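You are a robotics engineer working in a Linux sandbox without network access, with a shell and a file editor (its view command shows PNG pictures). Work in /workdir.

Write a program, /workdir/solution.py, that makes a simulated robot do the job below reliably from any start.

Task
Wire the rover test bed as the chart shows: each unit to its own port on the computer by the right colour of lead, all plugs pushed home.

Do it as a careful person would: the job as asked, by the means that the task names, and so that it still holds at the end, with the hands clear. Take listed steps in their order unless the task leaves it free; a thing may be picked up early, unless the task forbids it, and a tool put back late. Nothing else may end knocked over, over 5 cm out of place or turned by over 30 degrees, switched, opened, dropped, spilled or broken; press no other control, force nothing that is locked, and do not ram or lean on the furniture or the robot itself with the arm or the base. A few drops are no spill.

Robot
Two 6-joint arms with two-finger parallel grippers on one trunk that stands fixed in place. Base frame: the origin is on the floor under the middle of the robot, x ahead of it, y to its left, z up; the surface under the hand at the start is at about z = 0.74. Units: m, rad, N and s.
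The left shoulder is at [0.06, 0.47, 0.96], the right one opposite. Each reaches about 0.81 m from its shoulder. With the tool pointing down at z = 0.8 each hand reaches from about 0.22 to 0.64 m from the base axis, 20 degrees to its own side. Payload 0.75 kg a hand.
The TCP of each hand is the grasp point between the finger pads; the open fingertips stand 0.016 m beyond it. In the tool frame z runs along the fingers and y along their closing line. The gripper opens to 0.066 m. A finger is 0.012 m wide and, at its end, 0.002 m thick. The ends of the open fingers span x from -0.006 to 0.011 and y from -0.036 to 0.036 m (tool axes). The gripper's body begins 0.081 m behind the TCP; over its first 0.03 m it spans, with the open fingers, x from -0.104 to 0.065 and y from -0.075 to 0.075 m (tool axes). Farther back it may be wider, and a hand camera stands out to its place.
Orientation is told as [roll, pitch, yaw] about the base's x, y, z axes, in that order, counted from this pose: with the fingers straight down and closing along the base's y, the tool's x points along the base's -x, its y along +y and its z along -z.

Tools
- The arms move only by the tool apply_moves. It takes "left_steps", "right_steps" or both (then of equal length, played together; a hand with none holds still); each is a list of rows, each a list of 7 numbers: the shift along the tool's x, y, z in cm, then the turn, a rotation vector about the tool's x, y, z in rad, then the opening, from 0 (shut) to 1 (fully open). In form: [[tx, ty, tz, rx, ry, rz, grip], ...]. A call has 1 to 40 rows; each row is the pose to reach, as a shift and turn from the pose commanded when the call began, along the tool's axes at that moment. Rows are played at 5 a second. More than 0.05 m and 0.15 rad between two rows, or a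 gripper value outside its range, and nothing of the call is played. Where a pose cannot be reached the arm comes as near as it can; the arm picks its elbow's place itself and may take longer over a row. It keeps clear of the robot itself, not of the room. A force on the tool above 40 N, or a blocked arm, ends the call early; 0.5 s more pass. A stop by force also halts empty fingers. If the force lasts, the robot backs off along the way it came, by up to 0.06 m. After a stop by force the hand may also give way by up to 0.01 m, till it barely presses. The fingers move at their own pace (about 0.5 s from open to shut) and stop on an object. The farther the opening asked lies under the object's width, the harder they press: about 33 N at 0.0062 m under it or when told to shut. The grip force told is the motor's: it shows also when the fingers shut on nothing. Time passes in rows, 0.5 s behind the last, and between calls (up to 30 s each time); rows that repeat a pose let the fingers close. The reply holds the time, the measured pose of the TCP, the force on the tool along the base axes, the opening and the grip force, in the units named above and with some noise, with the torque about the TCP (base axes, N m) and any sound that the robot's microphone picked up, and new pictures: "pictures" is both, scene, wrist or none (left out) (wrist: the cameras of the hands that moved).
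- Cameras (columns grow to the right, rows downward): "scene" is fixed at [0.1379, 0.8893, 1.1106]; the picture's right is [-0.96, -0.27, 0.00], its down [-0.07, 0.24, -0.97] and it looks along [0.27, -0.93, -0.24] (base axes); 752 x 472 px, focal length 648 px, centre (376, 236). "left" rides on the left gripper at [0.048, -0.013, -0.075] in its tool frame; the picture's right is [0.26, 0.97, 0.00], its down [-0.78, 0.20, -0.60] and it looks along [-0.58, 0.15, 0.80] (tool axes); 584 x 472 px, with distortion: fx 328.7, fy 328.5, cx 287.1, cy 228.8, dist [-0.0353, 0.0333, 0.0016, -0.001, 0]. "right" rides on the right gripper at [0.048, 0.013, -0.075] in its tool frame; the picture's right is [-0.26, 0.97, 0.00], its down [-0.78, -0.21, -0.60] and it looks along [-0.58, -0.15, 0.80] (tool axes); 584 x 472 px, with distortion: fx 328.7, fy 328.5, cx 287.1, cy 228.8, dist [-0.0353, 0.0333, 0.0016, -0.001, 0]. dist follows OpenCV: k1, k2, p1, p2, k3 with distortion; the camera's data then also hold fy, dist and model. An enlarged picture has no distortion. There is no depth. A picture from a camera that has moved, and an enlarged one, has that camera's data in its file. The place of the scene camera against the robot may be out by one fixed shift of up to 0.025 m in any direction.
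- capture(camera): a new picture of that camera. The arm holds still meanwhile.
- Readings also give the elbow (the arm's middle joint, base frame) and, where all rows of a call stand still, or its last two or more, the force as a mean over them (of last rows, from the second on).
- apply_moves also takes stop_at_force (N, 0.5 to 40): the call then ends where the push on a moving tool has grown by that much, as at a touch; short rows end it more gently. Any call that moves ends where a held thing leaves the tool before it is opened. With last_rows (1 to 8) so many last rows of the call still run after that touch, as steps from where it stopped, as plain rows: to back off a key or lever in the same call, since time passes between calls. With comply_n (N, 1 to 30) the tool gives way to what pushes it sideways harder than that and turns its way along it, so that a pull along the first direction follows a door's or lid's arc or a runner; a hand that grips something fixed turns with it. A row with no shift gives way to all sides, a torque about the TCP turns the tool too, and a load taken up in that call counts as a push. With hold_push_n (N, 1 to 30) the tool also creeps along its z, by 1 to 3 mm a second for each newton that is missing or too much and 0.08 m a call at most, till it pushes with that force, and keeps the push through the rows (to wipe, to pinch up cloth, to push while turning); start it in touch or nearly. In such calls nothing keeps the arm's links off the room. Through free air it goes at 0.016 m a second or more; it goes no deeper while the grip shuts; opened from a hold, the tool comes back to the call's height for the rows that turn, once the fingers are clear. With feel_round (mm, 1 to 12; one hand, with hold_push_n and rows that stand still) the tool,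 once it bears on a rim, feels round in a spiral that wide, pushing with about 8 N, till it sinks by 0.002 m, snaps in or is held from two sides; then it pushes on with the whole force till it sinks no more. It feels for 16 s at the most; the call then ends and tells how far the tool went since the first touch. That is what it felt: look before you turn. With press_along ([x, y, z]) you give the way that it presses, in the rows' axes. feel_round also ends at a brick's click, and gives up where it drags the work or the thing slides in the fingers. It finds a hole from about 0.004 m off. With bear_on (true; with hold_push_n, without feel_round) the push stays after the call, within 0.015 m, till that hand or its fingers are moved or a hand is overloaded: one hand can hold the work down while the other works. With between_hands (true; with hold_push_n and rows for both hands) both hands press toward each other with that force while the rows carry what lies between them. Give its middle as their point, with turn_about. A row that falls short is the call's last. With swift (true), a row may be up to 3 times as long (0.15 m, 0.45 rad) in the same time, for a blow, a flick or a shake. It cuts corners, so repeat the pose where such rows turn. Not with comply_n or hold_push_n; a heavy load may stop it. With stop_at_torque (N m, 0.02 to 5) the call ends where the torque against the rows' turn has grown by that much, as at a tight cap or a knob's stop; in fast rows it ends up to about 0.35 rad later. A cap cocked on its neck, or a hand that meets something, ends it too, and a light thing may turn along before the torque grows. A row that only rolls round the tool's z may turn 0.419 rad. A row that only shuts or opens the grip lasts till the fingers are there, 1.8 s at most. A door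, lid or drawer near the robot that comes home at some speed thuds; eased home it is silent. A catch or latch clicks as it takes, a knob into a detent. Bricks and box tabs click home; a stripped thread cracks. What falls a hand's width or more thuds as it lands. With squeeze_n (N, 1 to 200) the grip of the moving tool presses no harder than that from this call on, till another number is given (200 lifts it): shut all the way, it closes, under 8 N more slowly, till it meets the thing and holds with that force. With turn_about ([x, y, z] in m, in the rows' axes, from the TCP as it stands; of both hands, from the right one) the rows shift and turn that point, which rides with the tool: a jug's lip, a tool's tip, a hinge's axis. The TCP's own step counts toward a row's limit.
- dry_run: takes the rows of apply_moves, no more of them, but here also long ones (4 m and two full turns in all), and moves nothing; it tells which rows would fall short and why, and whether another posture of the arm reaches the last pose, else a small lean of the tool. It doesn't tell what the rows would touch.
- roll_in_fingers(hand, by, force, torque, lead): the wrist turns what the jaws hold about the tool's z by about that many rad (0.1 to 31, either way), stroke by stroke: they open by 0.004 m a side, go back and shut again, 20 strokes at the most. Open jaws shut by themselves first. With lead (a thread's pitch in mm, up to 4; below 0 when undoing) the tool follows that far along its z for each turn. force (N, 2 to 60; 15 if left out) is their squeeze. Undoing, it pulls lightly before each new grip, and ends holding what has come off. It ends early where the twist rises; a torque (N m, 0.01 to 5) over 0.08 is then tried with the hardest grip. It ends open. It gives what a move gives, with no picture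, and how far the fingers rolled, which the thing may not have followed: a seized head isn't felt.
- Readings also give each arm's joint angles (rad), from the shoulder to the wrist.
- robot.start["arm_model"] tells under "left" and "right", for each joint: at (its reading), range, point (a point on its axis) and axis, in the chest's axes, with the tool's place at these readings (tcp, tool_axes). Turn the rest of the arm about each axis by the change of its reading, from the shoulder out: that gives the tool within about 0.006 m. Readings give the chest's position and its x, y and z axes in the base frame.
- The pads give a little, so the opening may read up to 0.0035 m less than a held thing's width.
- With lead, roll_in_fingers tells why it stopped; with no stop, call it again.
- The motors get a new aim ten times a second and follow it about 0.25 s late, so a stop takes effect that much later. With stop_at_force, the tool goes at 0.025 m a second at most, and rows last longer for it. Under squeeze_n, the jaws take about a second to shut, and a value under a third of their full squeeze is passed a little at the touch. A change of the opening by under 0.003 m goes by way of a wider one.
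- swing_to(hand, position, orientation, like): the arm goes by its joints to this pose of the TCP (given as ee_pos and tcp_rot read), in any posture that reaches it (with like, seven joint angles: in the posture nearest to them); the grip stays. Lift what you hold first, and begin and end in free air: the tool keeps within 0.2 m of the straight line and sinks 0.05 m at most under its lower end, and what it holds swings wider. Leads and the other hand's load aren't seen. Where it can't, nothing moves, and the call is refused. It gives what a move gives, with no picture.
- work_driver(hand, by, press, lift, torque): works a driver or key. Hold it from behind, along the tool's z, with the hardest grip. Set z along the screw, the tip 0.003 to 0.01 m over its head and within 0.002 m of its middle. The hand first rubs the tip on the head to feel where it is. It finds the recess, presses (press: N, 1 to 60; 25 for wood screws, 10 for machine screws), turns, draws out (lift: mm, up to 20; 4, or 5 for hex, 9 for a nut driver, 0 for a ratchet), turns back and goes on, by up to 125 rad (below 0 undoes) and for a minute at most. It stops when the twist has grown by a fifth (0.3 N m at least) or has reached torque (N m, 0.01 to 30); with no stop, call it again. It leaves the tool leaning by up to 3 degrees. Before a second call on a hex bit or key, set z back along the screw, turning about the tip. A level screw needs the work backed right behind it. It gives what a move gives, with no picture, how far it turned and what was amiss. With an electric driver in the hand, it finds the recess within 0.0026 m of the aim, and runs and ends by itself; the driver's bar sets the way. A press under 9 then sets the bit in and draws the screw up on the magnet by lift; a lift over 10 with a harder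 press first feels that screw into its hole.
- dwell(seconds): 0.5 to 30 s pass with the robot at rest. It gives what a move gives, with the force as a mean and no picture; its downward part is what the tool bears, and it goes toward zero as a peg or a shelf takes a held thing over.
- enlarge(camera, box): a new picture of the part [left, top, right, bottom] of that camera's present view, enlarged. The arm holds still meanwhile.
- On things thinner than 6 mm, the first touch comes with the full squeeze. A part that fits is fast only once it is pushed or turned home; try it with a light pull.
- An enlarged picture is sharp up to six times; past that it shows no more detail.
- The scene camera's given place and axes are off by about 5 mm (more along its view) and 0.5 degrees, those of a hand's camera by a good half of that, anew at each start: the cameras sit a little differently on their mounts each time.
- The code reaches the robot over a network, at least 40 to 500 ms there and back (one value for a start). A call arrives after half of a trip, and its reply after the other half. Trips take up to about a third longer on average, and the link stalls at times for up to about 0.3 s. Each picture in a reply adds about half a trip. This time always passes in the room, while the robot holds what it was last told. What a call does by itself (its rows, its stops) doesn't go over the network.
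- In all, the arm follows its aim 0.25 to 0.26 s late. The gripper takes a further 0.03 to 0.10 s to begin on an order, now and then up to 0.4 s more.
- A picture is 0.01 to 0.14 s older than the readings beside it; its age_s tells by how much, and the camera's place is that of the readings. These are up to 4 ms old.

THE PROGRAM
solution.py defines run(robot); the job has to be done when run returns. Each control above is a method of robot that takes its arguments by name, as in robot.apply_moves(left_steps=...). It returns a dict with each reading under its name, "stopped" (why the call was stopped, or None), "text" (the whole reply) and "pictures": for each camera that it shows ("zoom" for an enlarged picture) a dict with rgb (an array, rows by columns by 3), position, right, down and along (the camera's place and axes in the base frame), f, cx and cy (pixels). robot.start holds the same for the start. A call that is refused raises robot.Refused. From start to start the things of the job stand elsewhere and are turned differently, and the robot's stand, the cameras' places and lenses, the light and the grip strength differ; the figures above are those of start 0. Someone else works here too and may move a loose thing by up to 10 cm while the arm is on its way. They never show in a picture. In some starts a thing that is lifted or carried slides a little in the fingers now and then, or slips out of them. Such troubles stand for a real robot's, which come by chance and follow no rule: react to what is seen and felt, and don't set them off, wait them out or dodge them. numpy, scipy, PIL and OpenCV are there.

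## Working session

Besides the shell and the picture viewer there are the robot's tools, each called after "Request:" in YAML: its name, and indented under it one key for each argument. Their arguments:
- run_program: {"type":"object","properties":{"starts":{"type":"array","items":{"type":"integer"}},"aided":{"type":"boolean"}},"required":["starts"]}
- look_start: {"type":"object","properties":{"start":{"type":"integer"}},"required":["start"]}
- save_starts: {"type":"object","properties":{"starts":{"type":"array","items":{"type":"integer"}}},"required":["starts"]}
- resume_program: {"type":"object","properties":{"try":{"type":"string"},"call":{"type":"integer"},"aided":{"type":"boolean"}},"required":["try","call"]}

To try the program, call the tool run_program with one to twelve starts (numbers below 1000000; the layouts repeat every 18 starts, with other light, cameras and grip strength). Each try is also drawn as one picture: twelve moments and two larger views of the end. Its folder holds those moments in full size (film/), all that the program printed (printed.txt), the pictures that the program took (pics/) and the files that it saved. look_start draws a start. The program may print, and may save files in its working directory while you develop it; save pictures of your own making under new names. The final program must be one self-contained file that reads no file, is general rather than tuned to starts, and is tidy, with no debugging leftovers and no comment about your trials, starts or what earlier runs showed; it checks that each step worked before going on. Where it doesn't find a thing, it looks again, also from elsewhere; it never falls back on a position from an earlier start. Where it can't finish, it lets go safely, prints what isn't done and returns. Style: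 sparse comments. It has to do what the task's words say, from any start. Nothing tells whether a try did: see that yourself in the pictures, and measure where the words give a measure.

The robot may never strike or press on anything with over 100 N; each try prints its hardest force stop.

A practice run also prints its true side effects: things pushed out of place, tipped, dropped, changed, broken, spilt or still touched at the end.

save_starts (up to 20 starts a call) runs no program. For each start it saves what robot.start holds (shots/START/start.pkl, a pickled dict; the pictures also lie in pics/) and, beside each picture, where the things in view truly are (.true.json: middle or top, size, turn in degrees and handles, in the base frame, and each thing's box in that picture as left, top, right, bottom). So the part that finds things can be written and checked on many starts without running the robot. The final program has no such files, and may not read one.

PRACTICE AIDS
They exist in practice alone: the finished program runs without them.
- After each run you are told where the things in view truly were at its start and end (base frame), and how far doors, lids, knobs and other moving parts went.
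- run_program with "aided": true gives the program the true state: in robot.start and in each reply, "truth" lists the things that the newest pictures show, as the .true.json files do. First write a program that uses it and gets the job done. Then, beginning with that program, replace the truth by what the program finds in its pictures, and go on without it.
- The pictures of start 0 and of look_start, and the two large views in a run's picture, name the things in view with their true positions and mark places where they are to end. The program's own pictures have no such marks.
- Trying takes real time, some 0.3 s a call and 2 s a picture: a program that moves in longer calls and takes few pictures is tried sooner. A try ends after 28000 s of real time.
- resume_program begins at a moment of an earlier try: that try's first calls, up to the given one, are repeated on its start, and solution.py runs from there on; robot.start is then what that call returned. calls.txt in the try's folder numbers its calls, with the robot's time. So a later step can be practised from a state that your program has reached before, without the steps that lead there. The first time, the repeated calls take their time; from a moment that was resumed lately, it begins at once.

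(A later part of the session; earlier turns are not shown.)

```bash
cd /workdir; ls dev; wc -l dev/c_*.py; cat dev/b.sh; cat dev/c_geo.py dev/c_arm.py
```

```text
L.py
an1.py
an10.py
an11.py
an12.py
an13.py
an14.py
an15.py
an16.py
an17.py
an18.py
an19.py
an2.py
an20.py
an21.py
an3.py
an4.py
an5.py
an6.py
an7.py
an8.py
an9.py
b.sh
ba0.pkl
ba1.pkl
base.py
beds.pkl
c_arm.py
c_bed.py
c_dbg.py
c_geo.py
c_hand.py
c_job.py
c_lead.py
c_loc.py
c_plug.py
c_view.py
ed.py
ins.py
kin.py
lay.pkl
lg.sh
lib0.py
lst.py
m.py
mkset.py
mont.py
old018.py
old020.py
old_job1.py
old_job2.py
p.py
plugs.pkl
pu.py
set.pkl
strip.py
t1.py
t10.py
t11.py
t12.py
t13.py
t2.py
t3.py
t4.py
t5.py
t6.py
t7.py
t8.py
t9.py
tr.sh
x1.py
x2.py
x3.py
  273 dev/c_arm.py
   82 dev/c_bed.py
   31 dev/c_dbg.py
   68 dev/c_geo.py
   46 dev/c_hand.py
  771 dev/c_job.py
  107 dev/c_lead.py
   67 dev/c_loc.py
  168 dev/c_plug.py
  193 dev/c_view.py
 1806 total
cd /workdir/dev; cat c_geo.py c_view.py c_dbg.py c_bed.py c_hand.py c_arm.py c_loc.py c_plug.py c_lead.py "$@" > ../solution.py
import copy
import itertools
import re
from collections import namedtuple

import cv2
import numpy as np
from scipy.spatial import KDTree
from scipy.spatial.transform import Rotation

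# Lengths are in mm, angles in rad, poses are 4x4 matrices.
DEG = np.pi / 180
EX, EY, EZ = np.eye(3)


def pose(shift=(0, 0, 0), turn=(0, 0, 0)):
    T = np.eye(4)
    turn = np.asarray(turn, float)
    T[:3, :3] = turn if turn.ndim == 2 else cv2.Rodrigues(turn)[0]
    T[:3, 3] = shift
    return T


def inverse(T):
    return pose(-T[:3, :3].T @ T[:3, 3], T[:3, :3].T)


def apply(T, points):
    return np.asarray(points, float) @ T[:3, :3].T + T[:3, 3]


def rotvec(T):
    return Rotation.from_matrix(T[:3, :3]).as_rotvec()


def offset(T):
    return np.r_[T[:3, 3], rotvec(T)]


def moved(T, by):
    return T @ pose(by[:3], by[3:6])


def unit(v):
    return v / np.maximum(np.linalg.norm(v, axis=-1, keepdims=True), 1e-9)


def wrap(angle):
    return (angle + np.pi) % (2 * np.pi) - np.pi


def heading(T):
    return np.arctan2(T[1, 0], T[0, 0])


def weights(*sigmas):
    return np.diag(1 / np.array(sigmas, float) ** 2)


def corners(low, high):
    return np.array(list(itertools.product(*zip(low, high))), float)


def box_distance(points, low, high):
    outside = np.maximum(np.subtract(low, points), np.subtract(points, high))
    return np.linalg.norm(outside.clip(0), axis=-1) + outside.max(-1).clip(None, 0)


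JOINTS = [0, 1, 3, 4, 5, 6]


class Chain:
    """Kinematics of one arm in the base frame."""

    def __init__(self, model, chest):
        points = np.array(model["point"])[JOINTS] * 1000
        upper = points[2] - points[1]
        self.limits = np.array(model["range"])[JOINTS]
        mirror = -np.sign(model["axis"][0][2])
        self.signs = np.array([mirror, 1, 1, mirror, 1, mirror])
        self.shoulder = points[1] + chest
        self.upper, self.fore = np.linalg.norm(upper), np.linalg.norm(points[4] - points[2])
        self.hand = np.linalg.norm(np.array(model["tcp"]) * 1000 - points[4])
        self.bend = np.arctan2(upper @ np.cross(model["axis"][1], EZ), upper[2]) - model["at"][1]

    def forward(self, q):
        R, place, axes, points = np.eye(3), self.shoulder, [], []
        angles = q * self.signs + (0, self.bend, -self.bend, 0, 0, 0)
        for axis, angle, link in zip((-EZ, EY, EY, -EZ, EY, -EZ), angles, (0, self.upper, self.fore, 0, self.hand, 0)):
            axes.append(R @ axis)
            points.append(place)
            R = R @ cv2.Rodrigues(axis * angle)[0]
            place = place + link * R[:, 2]
        return pose(place, R), np.c_[np.cross(axes, place - points), axes].T * self.signs

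    def solve(self, target):
        """The elbow-up postures for a pose, without regard to the joints' limits."""
        x, y, z = apply(target, -self.hand * EZ) - self.shoulder
        cosine = (x * x + y * y + z * z - self.upper ** 2 - self.fore ** 2) / (2 * self.upper * self.fore)
        waist, elbow = np.arctan2(y, x), np.arccos(np.clip(cosine, -1, 1))
        shoulder = np.arctan2(np.hypot(x, y), z) - np.arctan2(np.sin(elbow), self.upper / self.fore + np.cos(elbow))
        R = pose(turn=-(shoulder + elbow) * EY) @ pose(turn=-waist * EZ) @ target
        wrists = [(-np.arctan2(s * R[1, 2], s * R[0, 2]), s * np.arccos(np.clip(R[2, 2], -1, 1)),
                   -np.arctan2(s * R[2, 1], -s * R[2, 0])) for s in (1, -1)]
        return [self.signs * (-waist, shoulder - self.bend, elbow + self.bend, *wrist) for wrist in wrists]

    def room(self, q):
        """How far a posture is from a joint's limit or from a stretched elbow."""
        left = np.minimum(q - self.limits[:, 0], self.limits[:, 1] - q) * (1, 1, 1, 0.25, 1, 0.25)
        return min(left.min(), (q[2] - self.bend - 0.2) / 3)

    def place(self, position, q):
        """Brings the tool to a position by the first three joints."""
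        q = q.copy()
        for _ in range(8):
            T, J = self.forward(q)
            J = J[:3, :3]
            q[:3] += np.linalg.solve(J.T @ J + 100 * np.eye(3), J.T @ (position - T[:3, 3]))
        return q


class Trouble(Exception):
    """A step did not work."""


class Arm:
    """One arm, moved in the bed frame.

    A Kalman filter holds the bed's pose, the joints' fixed errors and their passing slack. Each joint
    trails its aim by lag + band in the direction of its travel; both are learnt and made up for.
    """

    SLACK = np.array([0.15, 0.15, 0.2, 0.8, 0.5, 0.8]) * DEG
    STIFFNESS = np.array([70, 260, 190, 27, 72, 20]) * 1000.0  # N mm per rad
    STAND = (-300, -700, 0), (182, 700, 833)

    def __init__(self, robot, side):
        self.robot, self.side, self.sign = robot, side, 1 if side == "left" else -1
        self.chain = Chain(robot.start["arm_model"][side], np.array(robot.start["chest position"]) * 1000)
        self.heard = ""
        self.read(robot.start)
        self.aim, self.aim_q = self.chain.forward(self.q)[0], self.q.copy()
        self.opening, self.held, self.obstacles = FULL_OPENING, None, []
        picture = robot.start["pictures"][side]
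        self.lens = View(picture)
        axes = Rotation.from_matrix(np.array([picture[key] for key in ("right", "down", "along")]).T).as_matrix()
        self.mount = inverse(self.aim) @ pose(np.array(picture["position"]) * 1000, axes)
        self.bed, self.errors, self.slack = np.eye(4), np.zeros(6), np.zeros(6)
        self.doubt = np.diag(np.r_[40, 40, 8, 0.004, 0.004, 0.1, np.array([1, 1, 1, 2, 2, 2]) * DEG, self.SLACK] ** 2)
        self.friction = np.c_[np.zeros(6), (0.0055, 0.011, 0.007, 0.0025, 0.002, 0.0045)]
        self.friction_doubt = np.array([np.diag([0.01, 0.2 * band]) ** 2 for band in self.friction[:, 1]])

    def read(self, reply):
        self.reply = reply
        self.heard += str(reply.get("heard", ""))
        self.width = reply[self.side + "_grip_width"] * 1000
        self.force = np.array(reply[self.side + "_contact_force"])
        q = np.array(reply[self.side + "_joint angles"])[JOINTS]
        T, J = self.chain.forward(q)
        turn = Rotation.from_euler("xyz", reply[self.side + "_tcp_rot"]).as_matrix() @ DOWN
        error = np.r_[np.array(reply[self.side + "_ee_pos"]) * 1000 - T[:3, 3], rotvec(turn @ T[:3, :3].T)]
        W = weights(0.1, 0.1, 0.1, 0.002, 0.002, 0.002)
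        self.q = q + np.linalg.solve(J.T @ W @ J + np.eye(6) / 0.0007 ** 2, J.T @ W @ error)

    def tool_at(self, q):
        return inverse(self.bed) @ self.chain.forward(q + self.errors + self.slack)[0]

    @property
    def tool(self):
        return self.tool_at(self.q)

    @property
    def camera(self):
        return self.tool @ self.mount

    def joints_for(self, target, near):
        postures = [q - self.errors - self.slack for q in self.chain.solve(self.bed @ target)]
        return min((q for q in postures if self.chain.room(q) > 0.025), default=None,
                   key=lambda q: np.abs(q - near).sum() + 20 * np.abs(q[[3, 5]]).clip(2.3).sum())

    def clearance(self, tool, width, held=None):
        points = hand_points(width)
        if held is not None:
            points = np.vstack([points, apply(held, corners((-28, -8, -7), (8, 8, 7)))])
        points = apply(tool, points)
        gaps = [box_distance(apply(self.bed, points), *self.STAND).min()]
        if self.obstacles:
            gaps.append(box_distance(points[:, None], *np.swapaxes(self.obstacles, 0, 1)).min())
        return min(gaps)

    def strain(self, tool, width=PICK_OPENING):
        """The cost of working at a pose: 0 where it is easy, infinite where it is barred."""
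        q = self.joints_for(tool, np.zeros(6))
        room = -1 if q is None else self.chain.room(q)
        if room < 0.045 or self.clearance(tool, width) < 1:
            return np.inf
        return (max(0, 0.13 - room) / 0.06) ** 2 + (max(0, 0.4 - abs(q[4])) / 0.15) ** 2

    def bed_jacobian(self):
        T, J = self.chain.forward(self.q + self.errors + self.slack)
        J[:3] += np.cross(J[3:].T, self.bed[:3, 3] - T[:3, 3]).T
        J = -np.kron(np.eye(2), self.bed[:3, :3].T) @ J
        return np.c_[np.eye(6), J, J]

    def expect_bed(self):
        """The bed's pose in the camera frame and how firmly that is known."""
        H = self.bed_jacobian()
        return inverse(self.camera), np.linalg.inv(H @ self.doubt @ H.T + np.diag([0.1] * 3 + [1e-6] * 3))

    def learn_bed(self, fit):
        H = self.bed_jacobian()
        noise = np.linalg.inv(fit.information / 8 + 1e-9 * np.eye(6))
        gain = self.doubt @ H.T @ np.linalg.inv(H @ self.doubt @ H.T + noise)
        bed, errors, slack, step = self.bed, self.errors, self.slack, np.zeros(18)
        for _ in range(3):
            step = gain @ (offset(self.camera @ fit.pose) + H @ step)
            self.bed, self.errors, self.slack = moved(bed, step), errors + step[6:12], slack + step[12:]
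        self.doubt -= gain @ H @ self.doubt

    def loosen(self, share):
        keep = np.r_[np.ones(12), 1 - share * np.ones(6)]
        self.slack = self.slack * keep[12:]
        self.doubt = self.doubt * np.outer(keep, keep)
        self.doubt[12:, 12:] += np.diag((1 - keep[12:] ** 2) * self.SLACK ** 2)

    def learn_friction(self, travel, way, run):
        for j, P in enumerate(self.friction_doubt):
            P[0, 0] += (0.0002 + 0.004 * np.abs(travel)[:3].sum()) ** 2
            h = np.array([1, way[j]])
            miss = self.aim_q[j] - self.q[j] - h @ self.friction[j]
            if way[j] and (run[j] > 0.004 or travel[j] * way[j] > 0.0005 or miss * way[j] > 0):
                gain = P @ h / (h @ P @ h + (0.0015 + 0.02 * min(run[j], 0.1)) ** 2)
                self.friction[j] += gain * np.clip(miss, -0.03, 0.03)
                P -= np.outer(gain, h @ P)
        self.friction[:, 1] = np.clip(self.friction[:, 1], 0, 0.03)

    def play(self, aims):
        """Sends joint aims as rows; tells whether the last was reached."""
        before, whole = self.q, True
        for first in range(0, len(aims), 40):
            poses = [self.chain.forward(q)[0] for q in aims[first:first + 40]]
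            grip = self.opening / FULL_OPENING
            rows = [(offset(inverse(self.aim) @ T) / (10, 10, 10, 1, 1, 1)).tolist() + [grip] for T in poses]
            try:
                reply = self.robot.apply_moves(**{self.side + "_steps": rows}, pictures="none")
            except self.robot.Refused as refusal:
                raise Trouble(f"a move was refused ({refusal})") from None
            self.read(reply)
            self.aim = poses[-1]
            if reply["stopped"] or "short by" in reply["text"]: trace("STOP", len(rows), reply["stopped"], [l for l in reply["text"].split("\n") if "short by" in l]) #D
            if reply["stopped"] or re.search(rf"out of reach.*[ -]{len(rows)}\b", reply["text"]):
                self.aim, self.friction[:, 0], whole = self.chain.forward(self.q)[0], 0, False
                self.friction_doubt[:, 0, 0] += 0.015 ** 2
                break
        self.aim_q = min(self.chain.solve(self.aim), key=lambda q: np.abs(wrap(q - self.q)).sum())
        self.aim_q = self.q + wrap(self.aim_q - self.q)
        travel = np.abs(self.q - before)
        self.loosen(1 - np.exp(-travel / 0.3 - travel.sum() / 2))
        return whole

    def follow(self, path, touching=False, load=0.0):
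        """Runs along joint readings, aiming ahead of each joint by what its friction holds back."""
        lag, band = self.friction.T
        aims, before, way, run = [self.aim_q], self.q, np.zeros(6), np.zeros(6)
        for last, q in zip([before] + path, path):
            now = np.where(np.abs(q - last) > 0.00025, np.sign(q - last), way)
            way, run = now, np.where(now == way, run, 0) + np.abs(q - last)
            aim = q + lag + way * band + load
            gap = offset(inverse(self.chain.forward(aims[-1])[0]) @ self.chain.forward(aim)[0])
            n = 1 + int(max(np.linalg.norm(gap[:3]) / 45, np.linalg.norm(gap[3:]) / 0.135))
            aims += list(np.linspace(aims[-1], aim, n + 1)[1:])
        if not self.play(aims[1:] + aims[-1:]):
            raise Trouble("the arm was stopped on its way")
        if not touching:
            self.learn_friction(self.q - before, way, run)

    def route(self, targets, pace):
        path, known = [self.q], self.errors + self.slack
        for target in targets:
            start, goal = path[-1], self.joints_for(target, path[-1])
            if goal is None:
                raise Trouble("a pose is out of reach")
            a, b = (self.chain.forward(q + known)[0][:3, 3] for q in (start, goal))
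            n = 1 + int(max(np.linalg.norm(b - a) / pace, np.abs(goal - start).max() / 0.12))
            for t in np.arange(1, n + 1) / n:
                path.append(self.chain.place(a + t * (b - a), start + t * (goal - start) + known) - known)
        return path[1:]

    def go(self, *targets, pace=8.0, touching=False):
        self.follow(self.route(targets, pace), touching)

    def press(self, target, point, force):
        """Aims past a pose in such a way that a point of the tool pushes along the bed's x and not sideways."""
        T, J = self.chain.forward(self.q)
        push = force * self.bed[:3, 0]
        torques = J.T @ np.r_[push, np.cross(T[:3, :3] @ point, push)]
        self.follow(self.route([target], 4), True, torques / self.STIFFNESS)

    def travel(self, target, pace=32.0, lifts=(0, 25, 60, 120)):
        """Goes to a pose by the first of these ways that keeps clear of the bed."""
        ends, load = (self.tool, target), (max(self.width, self.opening), self.held)
        wanted = min(10, *(self.clearance(T, *load) - 1 for T in ends))
        for lift in lifts:
            stops = [pose((-0.4 * lift, 0, lift)) @ T for T in ends if lift and T[2, 3] < 200]
            path = self.route([T for T in stops if self.joints_for(T, self.q) is not None] + [target], pace)
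            if all(self.chain.room(q) > 0.01 and self.clearance(self.tool_at(q), *load) >= wanted for q in path):
                return self.follow(path)
        raise Trouble("there is no clear way")

    def settle(self, target, point, within, tries):
        """Corrects till a point of the tool lies where the target puts it."""
        for _ in range(tries):
            if (np.abs(apply(self.tool, point) - apply(target, point)) < within).all():
                break
            self.go(target, pace=4)

    def set_opening(self, opening):
        self.opening = opening
        self.play([self.aim_q])

    def look(self, at=None, zoom=1.0):
        """A picture of the whole view, or enlarged about a point of the bed frame."""
        if at is None:
            view = View(self.robot.capture(camera=self.side)["pictures"][self.side])
        else:
            half = self.lens.size / zoom / 2
            middle = np.clip(self.lens.project(apply(inverse(self.camera), at)), half, self.lens.size - half)
            box = np.r_[middle - half, middle + half].round().astype(int).tolist()
            view = View(self.robot.enlarge(camera=self.side, box=box)["pictures"]["zoom"])
        return self.mask_fingers(view)

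    def shows(self, points, tool):
        return self.mask_fingers(self.lens).shows(apply(inverse(tool @ self.mount), points)).all()

    def mask_fingers(self, view):
        view.free[:] = 1
        for side, part in itertools.product((1, -1), (FINGER, KNUCKLE)):
            cover(view, view.free, apply(inverse(self.mount), on_finger(part, side, self.width)), 1.0)
        return view
```

```bash
cd /workdir; cat dev/c_job.py
```

```text
Move = namedtuple("Move", "cost arm lean twist plug socket spot way", defaults=[np.inf] + [None] * 7)
LEANS = np.arange(24, 46, 3) * DEG
RELAY_LEANS = np.arange(-18, 46, 6) * DEG
TWISTS = np.array([0, 20, -20, 30, -30]) * DEG
FLAT_GRIP = 14.5  # a narrower grip holds a plug that is on its side
DETOUR = 8.0  # the cost of having to lay a plug down once more
HOOK_COST = 10.0
HOOKING = True #D
MAX_STEPS, MAX_FAILURES, MAX_PUSHES = 60, 10, 4


class Wiring:
    def __init__(self, robot):
        self.arms = [Arm(robot, "left"), Arm(robot, "right")]
        self.troubles = Trouble, robot.Refused, ValueError, cv2.error
        self.loose = {colour: [] for colour in CHART}
        self.cables = {colour: np.zeros((0, 3)) for colour in CHART}
        self.plugged, self.in_work, self.least_score = [], None, PLUG_SCORE
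        self.failures, self.failures_in_place, self.pushes = (dict.fromkeys(SOCKETS, 0) for _ in range(3))
        self.relays, self.draws = ({socket: [] for socket in SOCKETS} for _ in range(2))

    # Looking

    def stand(self, arm, place=(240, 310, 1090), yaw=-50, lean=-10):
        """Takes an empty hand to a pose of the base frame, given as for the left side."""
        target = inverse(arm.bed) @ hand_pose(np.multiply(place, (1, arm.sign, 1)), yaw * arm.sign * DEG, lean * DEG)
        if np.abs(target - arm.tool).max() > 15 or arm.opening < FULL_OPENING:
            arm.opening = FULL_OPENING
            arm.travel(target, pace=40)

    def stand_back(self):
        for arm in self.arms:
            self.stand(arm)

    def prepare(self):
        """Measures each hand's camera and finds the bed with it."""
        for arm in sorted(self.arms, key=lambda arm: -arm.sign * arm.tool[1, 3]):
            self.stand(arm, (310, 360, 1020), 0, 0)
        for arm in [arm for arm in self.arms if not arm.obstacles]:
            for spot in (((380, 480, 870), 20, 0), ((300, 420, 930), 0, -25), ((300, 200, 930), -20, -25),
                         ((340, 520, 870), 40, -15)):
                self.stand(arm, *spot)
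                if calibrate_camera(arm):
                    break
            for x, y, z in ((370, 100, 900), (360, 30, 920), (370, 200, 900), (320, 100, 980), (320, 250, 980)):
                self.stand(arm, (x, max(0, y + arm.sign * self.arms[0].bed[1, 3]), z), -10, 10)
                if first_sight(arm):
                    break
            else:
                raise Trouble("the test bed was not found")
            self.note_obstacles(arm)
            for y, yaw, lean in ((100, -10, 40), (240, 10, 15)):
                target = hand_pose((-70, y * arm.sign, 75), yaw * arm.sign * DEG, lean * DEG)
                if arm.strain(target) < np.inf:
                    arm.travel(target)
                    self.look(arm)
            self.stand(arm)

    def note_obstacles(self, *arms):
        plugs = [tuple(apply(seat(socket), [(-55, -9, -9), (0, 9, 7)])) for socket in self.plugged]
        for arm in arms:
            arm.obstacles = [PLATE] + CASES + FITTINGS + SURROUNDINGS + plugs

    def seated(self):
        return [(socket.colour, seat(socket)) for socket in self.plugged]

    def free_sockets(self, colour):
        return [socket for socket in CHART[colour] if socket not in self.plugged]

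    def wired(self):
        return [colour for colour in CHART if not self.free_sockets(colour)]

    def look(self, arm):
        view = arm.look()
        sight_bed(arm, view, self.seated())
        return view

    def hide_seated(self, view, camera):
        for colour, plug in self.seated():
            hide_plug(view, view.free, inverse(camera) @ plug, colour, 3)

    def note_plugs(self, sights):
        """Brings the loose plugs and their cables up to date with some pictures and their cameras."""
        def shown(points):
            rows = [view.shows(apply(inverse(camera), points)) for view, camera in sights]
            return np.array(rows, bool).reshape(len(sights), len(points))

        for view, camera in sights:
            self.hide_seated(view, camera)
        for colour in CHART:
            found = [(score - np.linalg.norm((camera - plug)[:3, 3]) / 1500, plug) for view, camera in sights
                     for score, plug in find_plugs(view, camera, colour, self.least_score)]
            earlier = [plug for plug in self.loose[colour] if colour_share(plug, colour, sights) > 0.85
                       or not shown(apply(plug, corners((-45, -14, 0), (5, 14, 7)))).all(1).any()]
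            plugs = []
            for plug in [plug for _, plug in sorted(found, key=lambda item: -item[0])] + earlier:
                if all(apart(plug, other) > 22 for other in plugs):
                    plugs.append(plug)
            self.loose[colour] = plugs[:len(self.free_sockets(colour))]
            cable = [self.cables[colour][~shown(self.cables[colour]).any(0)]]
            self.cables[colour] = np.vstack(cable + [cable_points(view, camera, colour) for view, camera in sights])
            if len(plugs) != len(self.loose[colour]): trace("EXTRA", colour, *[f"{s:.2f}{brief(p)}" for s, p in found], *map(brief, earlier)) #D

    def missing(self, colour):
        return len(self.free_sockets(colour)) - len(self.loose[colour])

    def look_closer(self, plug):
        around = apply(plug, corners((-50, -20, 0), (15, 20, 7)))
        arms = [arm for arm in self.arms if arm.shows(around, arm.tool)]
        self.note_plugs([(arm.look(apply(plug, MIDDLE), 4), arm.camera) for arm in arms])

    def survey(self):
        self.stand_back()
        sights = [(self.look(arm), arm.camera) for arm in self.arms]
        for socket in [socket for socket in self.plugged if colour_share(seat(socket), socket.colour, sights) < 0.6]:
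            self.check(socket)
            self.stand_back()
        before = dict(self.loose)
        self.note_plugs(sights)
        doubtful = [plug for colour in CHART for plug in self.loose[colour]
                    if self.crowding(plug, colour) > 2 or plug[0, 0] < 0]
        for plug in doubtful + [plug for colour in CHART if self.missing(colour) for plug in before[colour]]:
            self.look_closer(plug)
        trace("survey", max(arm.reply["time"] for arm in self.arms), *[f"{c[0]}({p[0,3]:.0f},{p[1,3]:.0f},{heading(p)/DEG:.0f})" for c in CHART for p in self.loose[c]], [c for c in CHART if self.missing(c)])

    def search(self):
        """Looks from other places till no plug is missing; tells whether one was."""
        needed = any(self.missing(colour) for colour in CHART)
        spots = (((330, 380, 1020), 10, 0), ((330, 110, 1000), -25, 0), ((260, 150, 1020), -20, -22),
                 ((280, 430, 1020), 15, -22), ((420, 470, 1000), 25, 0), ((380, 230, 920), 0, 0))
        for spot, arm in itertools.product(spots, self.arms):
            if any(self.missing(colour) for colour in CHART):
                trace("search", arm.side, spot)
                self.stand(arm, *spot)
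                self.note_plugs([(self.look(arm), arm.camera)])
                self.stand(arm)
        return needed

    def sight_held(self, arm, colour):
        """Measures how the plug sits in the fingers and where the bed is."""
        if arm.width < 10:
            raise Trouble("the plug has slipped out")
        view = arm.look(apply(arm.tool @ arm.held, (0, 0, 2)), 1.7)
        ahead = unit(arm.held[:3, 0] * (1, 0, 1))
        expected = inverse(arm.mount) @ pose(arm.held[:3, 3] * (1, 0, 1), np.c_[ahead, EY, np.cross(ahead, EY)])
        fit = fit_held(view, expected, colour)
        if fit is None: trace("  NOHELD", view=view, data=dict(colour=colour, expected=expected)) #D
        if fit is None:
            raise Trouble("the plug does not sit well in the fingers")
        trace("  held", fit.count, fit.share, apply(inverse(arm.mount @ fit.pose), PINCH), rotvec(inverse(expected) @ fit.pose) / DEG, fit.rating, view=view, fits=[fit], data=dict(colour=colour, expected=expected))
        arm.held = arm.mount @ fit.pose
        sight_bed(arm, view, self.seated() + [(colour, arm.tool @ arm.held)])

    # Planning

    def grip_cost(self, arm, plug, lean, twist=0.0):
        held, opening = squared(plug, twist), opening_for(twist)
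        tool = gripping(held, lean)
        cost = arm.strain(tool, opening)
        if cost == np.inf or np.inf in (arm.strain(backed_off(tool)), arm.strain(gripping(lifted(held), lean))):
            return np.inf
        points = apply(tool, hand_points(opening))
        for other in itertools.chain(*self.loose.values()):
            if 10 < apart(plug, other) < 130:
                cost += max(0, 4 - box_distance(apply(inverse(other), points), (-36, -8.5, -7), (8, 8.5, 7)).min())
        return 0.6 * cost

    def best_grip(self, arm, plug, lean):
        """The cost of taking a plug, and the twist of the fingers that goes with it."""
        best = np.inf, 0.0
        for twist in TWISTS:
            if 14 * twist ** 2 < best[0]:
                best = min(best, (14 * twist ** 2 + self.grip_cost(arm, plug, lean, twist), twist))
        return best

    def socket_grips(self, socket):
        """The cost, arm and lean of each way to reach a socket, the best first."""
        grips = []
        for arm, lean in itertools.product(self.arms, LEANS):
            cost = max(arm.strain(gripping(seat(socket, x), lean)) for x in (-45, 0))
            if cost < np.inf and arm.joints_for(gripping(seat(socket, 10), lean), np.zeros(6)) is not None:
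                grips.append((cost + ((lean - 32 * DEG) / 0.3) ** 2, arm, lean))
        return sorted(grips, key=lambda grip: grip[0])

    def direct_move(self, plug, socket, grips):
        best = Move()
        for cost, arm, lean in grips:
            if cost < best.cost - 0.1:
                extra, twist = self.best_grip(arm, plug, lean)
                best = Move(cost + extra, arm, lean, twist, plug, socket) if cost + extra < best.cost else best
        return best

    def other_end(self, plug, colour):
        ends = [seat(socket) for socket in CHART[colour] if socket in self.plugged]
        ends += [other for other in self.loose[colour] if apart(plug, other) > 20]
        return ends[0] if ends else None

    def anchors(self, colour):
        return [apply(seat(socket), REAR) for socket in CHART[colour] if socket in self.plugged]

    def crowding(self, plug, colour):
        """A cost for other leads that lie close to a plug."""
        cables = np.vstack([self.cables[other] for other in CHART if other != colour])
        gap = box_distance(apply(inverse(plug), cables), (-30, -8, -20), (0, 8, 20)).min(initial=99)
        return np.clip(25 - gap, 0, 25) / 10

    def relay_spots(self, plug, socket, spread):
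        """Places to lay a plug down, each with a cost, the best first."""
        colour, spots = socket.colour, []
        other, loops = self.other_end(plug, colour), self.wired() + [self.in_work.colour]
        for middle in np.array(list(itertools.product((-75, -100, -130, -165, -200), range(-330, 331, 30), [7]))):
            spot = lying(middle, 0 if other is None else resting_yaw(middle, other, socket))
            cost = (apart(spot, plug) + apart(spot, seat(socket))) / 200 + heading(spot) ** 2
            cost += self.crowding(spot, colour) + cover_cost(spot, colour, loops)
            cost += sum(4 * (apart(spot, tried) < 45) for tried in self.relays[socket])
            if other is not None:
                cost += max(0, apart(spot, other) - spread) / 15 + max(0, 80 - apart(spot, other)) / 10
            spots.append((cost, spot))
        return sorted(spots, key=lambda item: item[0])[:60]

    def relay_move(self, plug, socket, grips, spread=290):
        """Lays the plug down where it can be taken better, within about spread of the lead's other end."""
        picks = [(cost + abs(lean - 0.3), arm, lean, twist) for arm, lean in itertools.product(self.arms, RELAY_LEANS)
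                 for cost, twist in [self.best_grip(arm, plug, lean)] if cost < np.inf]
        picks.sort(key=lambda pick: pick[0])
        best, detour = Move(), DETOUR if len(self.loose[socket.colour]) == 2 else 2 * DETOUR
        for cost, spot in self.relay_spots(plug, socket, spread):
            onward = None
            for pick, arm, lean, twist in picks:
                if cost + pick + (onward or 0) > best.cost - 0.3:
                    break
                laying, turn = self.best_grip(arm, spot, lean)
                if laying < np.inf and onward is None:
                    onward = max(self.direct_move(squared(spot, yaw), socket, grips).cost for yaw in (-0.2, 0.2))
                    onward = min(onward, detour + abs(apply(arm.bed, spot[:3, 3])[1]) / 20)
                total = cost + pick + laying / 2 + (onward or 0)
                if total < best.cost:
                    best = Move(total, arm, lean, twist, plug, socket, squared(spot, turn))
        return best

    def easing_move(self, plug, socket):
        """Brings the other end of a spread lead nearer, so that the cable turns this plug less; None if it cannot."""
        other, onward = self.other_end(plug, socket.colour), mate(socket)
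        if len(self.loose[socket.colour]) < 2 or apart(plug, other) < 200 or len(self.relays[onward]) > 1:
            return None
        move = self.relay_move(other, onward, self.socket_grips(onward), 160)
        return move if move.arm else None

    def cable_move(self, plug, socket, grips):
        """Draws the plug along the table by its cable, to where it can be taken."""
        colour, wired, options = socket.colour, self.wired(), []
        anchors = self.anchors(colour)
        for length, hold in zip(range(20, 999, 20), along_cable(self.cables[colour], plug)[1::2]):
            holding = cover_cost(hold, colour, wired) + 3 * self.crowding(hold, colour) + length / 100
            holding += sum(6 * (apart(hold, tried) < 30) for tried in self.draws[socket])
            for turn, pull in itertools.product(np.arange(-80, 81, 40) * DEG, (50, 90, 130, 170)):
                point = apply(turned(hold, turn * EZ), MIDDLE - pull * EX)
                left = towed(plug, point, 0.9 * length)
                cost = holding + pull / 100 + cover_cost(left, colour, wired) + self.crowding(left, colour)
                cost += cover_cost(lying(point, 0), colour, wired) + 20 * (apart(left, plug) < 30)
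                if all(np.linalg.norm(point - anchor) < 0.85 * (LEAD_LENGTH - length) for anchor in anchors):
                    options.append((cost, hold, lying(point, heading(hold) + turn / 3), left))
        best = Move()
        for cost, hold, end, left in sorted(options, key=lambda option: option[0])[:80]:
            move = self.stroke(Move(cost, plug=hold, socket=socket, spot=end, way=self.draw), best)
            if move is not best:
                move = move._replace(cost=move.cost + min(5, self.direct_move(left, socket, grips).cost / 2))
                best = min(best, move, key=lambda move: move.cost)
        if HOOKING and anchors and not self.draws[socket]: best = best._replace(cost=best.cost + 30) #D
< truncated lines 270-477 >
...() < 8:
            raise Trouble(f"the {colour} cable is not where it was seen")
        slope, aside = np.polyfit(x[near], y[near], 1)
        trace("  cable", near.sum(), slope, aside)
        hold = turned(hold @ pose(aside * EY), np.clip(slope, -0.3, 0.3) * EZ)
        self.shut_on(arm, gripping(hold, move.lean, MIDDLE - 1.5 * EZ), 18, 24)
        if arm.width > 8:
            raise Trouble(f"the fingers closed on more than the {colour} cable")
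        arm.go(*[gripping(T, move.lean, MIDDLE + 5 * EZ) for T in (hold, end)], pace=8, touching=True)
        trace("  drawn", arm.width, arm.force)
        self.let_go(arm)

    def hook(self, move):
        """Sets the shut fingers down in the bend of a lead and slides them along the table."""
        arm = move.arm
        start, end = (gripping(squared(T, move.twist), move.lean, MIDDLE - 3 * EZ) for T in (move.plug, move.spot))
        arm.travel(backed_off(start))
        self.look(arm)
        arm.set_opening(0)
        self.shut_on(arm, start, 18, 0)
        arm.go(end, pace=8, touching=True)
        trace("  hooked", apply(arm.tool, PINCH), arm.force, view=arm.look())
        self.let_go(arm)

    def pick(self, move, view):
        arm = move.arm
        covered = self.part_leads(move, view)
        if not covered:
            arm.opening = max(44, opening_for(move.twist) + 4)
            arm.go(backed_off(gripping(squared(move.plug, move.twist), move.lean), 28), pace=12)
        self.grasp(move, 12 if covered else 14)
        if covered and self.caught_lead(arm, move.socket.colour):
            arm.held = None
            raise Trouble("another lead lies between the fingers")
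        plug = arm.tool @ arm.held
        arm.go(plug @ pose((-5, 0, 8)) @ inverse(arm.held), lifted(squared(plug)) @ inverse(arm.held), pace=15)
        if arm.width < FLAT_GRIP:
            raise Trouble("the plug has slipped out" if arm.width < 11.5 else "the plug lay on its side")

    def let_go(self, arm):
        arm.held = None
        arm.set_opening(max(arm.opening, PICK_OPENING))
        if arm.tool[2, 3] < 100:
            ways = backed_off(arm.tool), pose((-20, 0, 45)) @ arm.tool, pose(30 * EZ) @ arm.tool
            arm.go(next((T for T in ways if arm.strain(T) < np.inf), ways[-1]), pace=12, touching=True)

    def lay(self, arm, spot):
        if arm.tool[2, 3] > 40:
            arm.travel(pose((CARRY_Z - 7) * EZ) @ spot @ inverse(arm.held), pace=20)
        arm.go(pose(12 * EZ) @ spot @ inverse(arm.held), pace=15)
        arm.go(pose((1.5 if arm.width > FLAT_GRIP else 14) * EZ) @ spot @ inverse(arm.held), pace=5, touching=True)
        self.let_go(arm)

    def tow(self, move):
        """Carries the plug past its socket where that draws the lead's other end to a better place."""
        arm, colour = move.arm, move.socket.colour
        other, onward = self.loose[colour][0], mate(move.socket)
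        grips = self.socket_grips(onward)

        def target(y):
            return pose((-46, y, CARRY_Z)) @ inverse(arm.held)

        def cost(y):
            left = towed(other, (-85, y, 0), TOW_LENGTH)
            hindrance = cover_cost(left, colour, self.wired()) + self.crowding(left, colour) / 2
            reach = min(5, self.direct_move(left, onward, grips).cost / 2)
            return hindrance + reach + abs(y - move.socket.y) / 100 + arm.strain(target(y)) / 10

        y = min(move.socket.y + np.sign(move.socket.y - other[1, 3]) * np.arange(0, 176, 25), key=cost)
        trace("  tow", y, brief(towed(other, (-85, y, 0), TOW_LENGTH)), cost(y))
        if y != move.socket.y:
            arm.travel(target(y), pace=20)

    def push(self, arm, socket, aside=(0, 0, 0), forces=(0.3, 1.5, 4, 7, 10, 13, 16, 19, 19)):
        """Pushes the plug on, harder step by step, till it snaps home or proves to stand on the rim."""
        length = TIPS[socket.colour][0]
        arm.heard, depth = "", max(-length - 1, (arm.tool @ arm.held)[0, 3])
        for force in forces:
            target = pose(aside) @ seat(socket, depth + 2.5) @ inverse(arm.held)
            arm.press(target, apply(arm.held, length * EX), force)
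            before, depth = depth, (arm.tool @ arm.held)[0, 3]
            trace("  push", force, offset(inverse(seat(socket)) @ arm.tool @ arm.held) / U, arm.force, arm.heard)
            LOG.append((arm.side, arm.q, arm.aim_q, arm.friction.copy(), arm.force, arm.reply[arm.side + "_wrist_torque"], arm.chain.forward(arm.q)[1])) #D
            on_rim = force > 5 and depth < min(before + 0.7, -(length + 2.5) / 2)
            if "snap" in arm.heard or on_rim or np.linalg.norm(arm.force) > 31:
                break
        arm.follow([arm.q], touching=True)
        return "snap" in arm.heard

    def plug_in(self, arm, socket):
        colour, length, rim = socket.colour, TIPS[socket.colour][0], 0.0

        def before(gap, aside=(0, 0, 0)):
            return pose(aside) @ seat(socket, rim - length - gap) @ inverse(arm.held)

        last = len(self.free_sockets(colour)) == 1
        arm.travel(before(38, (CARRY_Z - SOCKET_Z) * EZ), 20, (35 if last else 0, 25, 0, 60, 120))
        for aside in np.array([(0, 0, 0), (0, 0, 0), (0, 0, 1.2), (0, 0, -1.2), (0, 1.2, 0), (0, -1.2, 0)]):
            arm.go(before(22))
            self.sight_held(arm, colour)
            if not -27 < apply(inverse(arm.held), PINCH)[0] < -8 or arm.joints_for(before(rim - length - 5), arm.q) is None:
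                raise Trouble(f"the {colour} plug has slid in the fingers")
            arm.go(before(6, aside), pace=5)
            self.sight_held(arm, colour)
            was = offset(inverse(seat(socket)) @ arm.tool @ arm.held @ pose(length * EX)) / U #D
            arm.settle(before(2.5, aside), apply(arm.held, length * EX), (1.5, 0.55, 0.55), 6)
            trace("  settled", was, apply(inverse(seat(socket)) @ arm.tool @ arm.held, length * EX), arm.q)
            if self.push(arm, socket, aside):
                break
            trace("  NOSNAP")
            rim = np.clip((arm.tool @ arm.held)[0, 3] + length - 1, -5, rim / 2)
            arm.go(pose(-5 * EX) @ arm.tool, before(5), pace=3, touching=True)
        else:
            raise Trouble(f"the {colour} plug did not go into {socket.label}")
        self.plugged.append(socket)
        self.let_go(arm)
        self.note_obstacles(*self.arms)

    def viewer(self, socket, most_slant):
        """An arm whose camera shows the socket well, moved there if need be."""
        around = apply(seat(socket), corners((-40, -16, -12), (0, 16, 12)))

        def slant(arm, tool):
            return abs(unit((tool @ arm.mount - seat(socket))[:3, 3])[1]) if arm.shows(around, tool) else np.inf

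        arm = min(self.arms, key=lambda arm: slant(arm, arm.tool))
        if slant(arm, arm.tool) > most_slant:
            if most_slant == 0.7: return None #D
            arm, other = sorted(self.arms, key=lambda arm: -arm.sign * (arm.bed @ seat(socket))[1, 3])
            self.stand(other)
            tools = [seat(socket) @ pose(turn=-arm.sign * yaw * DEG * EZ) @ hand_pose((-x, 0, 200), 0, 0)
                     for yaw in (15, 30, 0, 45) for x in (130, 90)]
            arm.travel(min(tools, key=lambda tool: arm.strain(tool) + slant(arm, tool)))
            self.look(arm)
        return arm

    def inspect(self, socket):
        """How far the plug stands out of its socket: None where it is not in it, infinite where that is not seen."""
        for slant in (0.65, 0):
            arm = self.viewer(socket, slant)
            zoom = np.linalg.norm((arm.camera - seat(socket))[:3, 3]) / 100
            view = arm.look(apply(seat(socket), (-10, 0, 0)), zoom)
            bed = sight_bed(arm, view, self.seated())
            if bed is None:
                continue
            if colour_share(seat(socket), socket.colour, [(view, inverse(bed.pose))]) < 0.3:
                trace("  EMPTY", socket.colour, socket.y)
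                return None
            image, free = view.cutout(socket.colour), view.only(socket.colour).free
            fit = max((fit_plug(view, image, free, bed.pose @ seat(socket, x), weights(3, 0.1, 0.02, 0.04, 0.05, 0.05))
                       for x in (0, -4, -8)), key=lambda fit: fit.count)
            trace("  inspect", socket.label, arm.side, fit.count, fit.share, offset(inverse(bed.pose @ seat(socket)) @ fit.pose) / U, socket.y, view=view, fits=[fit, bed], data=dict(colour=socket.colour, camera=inverse(bed.pose), plug=seat(socket)))
            if fit.share > 0.6 and fit.count > 20:
                return -(inverse(bed.pose) @ fit.pose)[0, 3]
        return np.inf

    def check(self, socket):
        """Tells whether the plug can be left as it is; one that stands out is pushed in again."""
        gap = self.inspect(socket)
        if gap is not None and gap < 1.2 + 0.3 * self.pushes[socket]:
            return True
        print(f"The {socket.colour} plug is not home in {socket.label} on the {socket.unit}.")
        self.pushes[socket] = 0 if gap is None else self.pushes[socket] + 1
        if self.pushes[socket] > MAX_PUSHES:
            return True
        self.plugged.remove(socket)
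        self.note_obstacles(*self.arms)
        if gap is not None:
            try:
                self.push_again(socket, min(gap, 6))
            finally:
                self.plugged.append(socket)
                self.note_obstacles(*self.arms)
        return False

    def check_all(self):
        return all(self.check(socket) for socket in sorted(self.plugged, key=lambda socket: abs(socket.y)))

    def push_again(self, socket, gap):
        self.stand_back()
        move = self.direct_move(seat(socket, -gap), socket, self.socket_grips(socket))
        arm = move.arm
        if arm is None:
            raise Trouble(f"{socket.label} on the {socket.unit} is out of reach")
        arm.opening = PICK_OPENING + 4
        for distance in (55, 22):
            arm.travel(backed_off(gripping(move.plug, move.lean), distance), pace=distance / 2)
            self.look(arm)
        self.grasp(move._replace(twist=0.0), 12)
        arm.held = inverse(arm.tool) @ seat(socket, (arm.tool @ arm.held)[0, 3])
        self.push(arm, socket, forces=(0, 4, 7, 10) + (13, 16) * (gap > 4 or self.pushes[socket] > 1))
        self.let_go(arm)

    def carry_out(self, move):
        colour = move.socket.colour
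        if move.way:
            self.draws[move.socket].append(move.plug)
            self.failures_in_place[move.socket] = 0
            return move.way(move)
        move, view = self.approach(move)
        self.pick(move, view)
        self.failures_in_place[move.socket] = 0
        self.loose[colour] = [plug for plug in self.loose[colour] if plug is not move.plug]
        if move.spot is not None:
            self.relays[move.socket].append(move.spot)
            self.loose[colour].append(move.spot)
            return self.lay(move.arm, move.spot)
        if self.loose[colour]:
            self.tow(move)
        return self.plug_in(move.arm, move.socket)

    def put_down(self, arm):
        plug = arm.tool @ arm.held
        spots = [lying((min(plug[0, 3] - 14, x), plug[1, 3] + y * arm.sign, 7), heading(plug))
                 for y in (0, 40, 80, -40, 120, -80) for x in (-95, -70, -120)]
        spots.sort(key=lambda spot: cover_cost(spot, self.in_work.colour, self.wired()))
        askew = inverse(gripping(pose(10 * EZ), 0.5))  # for a plug that cannot be brought level
        for held, spot in itertools.product((arm.held, askew), spots):
            if arm.strain(pose(3 * EZ) @ spot @ inverse(held)) < np.inf:
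                arm.held = held
                return self.lay(arm, spot)
        raise Trouble("there is no place to put the plug down")

    def recover(self, arm):
        """Frees a hand that is down at the work, laying down what it holds if it can."""
        for attempt in range(4):
            try:
                arm.follow([arm.q], touching=True)
                if attempt < 2 and arm.held is not None and arm.width > 10:
                    return self.put_down(arm)
                return self.let_go(arm)
            except self.troubles as trouble:
                print(f"While letting go: {trouble}.")

    def step(self):
        """Does the next thing that is needed; tells whether there may be more to do."""
        if not all(arm.obstacles for arm in self.arms):
            self.prepare()
        self.survey()
        if 0 < len(self.plugged) < 8 and self.viewer(self.plugged[-1], 0.7): self.inspect(self.plugged[-1]) #D
        if len(self.plugged) == len(SOCKETS):
            return not self.check_all()
        move = self.choose()
        if (move is None or self.missing(move.socket.colour) or not self.plugged) and self.search():
            move = self.choose()
        for socket in SOCKETS:
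            if move is None and self.least_score < PLUG_SCORE and socket not in self.plugged and len(self.draws[socket]) < 5:
                move = self.hook_move(socket, Move())
                move = move if move.arm else None
                trace("BLIND HOOK", socket.colour, move and (move.cost, brief(move.plug), brief(move.spot)))
        if move is None:
            self.least_score -= 0.1
            return self.least_score > 0.3 or not self.check_all()
        try:
            self.carry_out(move)
        except self.troubles:
            self.failures[move.socket] += 1
            self.failures_in_place[move.socket] += 1
            raise
        return True

    def attempt(self, action):
        """Gives what the action gives; after a trouble it frees the hands and gives True."""
        try:
            return action()
        except self.troubles as trouble:
            print(f"A step did not work: {trouble}.")
            trace("TROUBLE", trouble)
            if not isinstance(trouble, Trouble): import traceback; trace(traceback.format_exc()) #D
        for arm in self.arms:
            if arm.tool[2, 3] < 200:
                self.recover(arm)
        return True

    def wire(self):
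        for action, tries in ((self.step, MAX_STEPS), (self.stand_back, 4)):
            for _ in range(tries):
                if action == self.step and (sum(self.failures.values()) > 12 or _ > 30): break #D
                if not self.attempt(action):
                    break
        undone = [socket for socket in SOCKETS if socket not in self.plugged or self.pushes[socket] > MAX_PUSHES]
        for socket in undone:
            print(f"Not done: the {socket.colour} plug is not home in {socket.label} on the {socket.unit}.")
        if not undone:
            print("All eight plugs are home.")


def run(robot):
    import time; t0 = time.time() #D
    job = Wiring(robot)
    try:
        job.wire()
    finally:
        pickle.dump(LOG, open("log.pkl", "wb")) #D
        print(len(job.plugged), "plugged", round(time.time() - t0), "s real", round(time.process_time()), "cpu") #D
```

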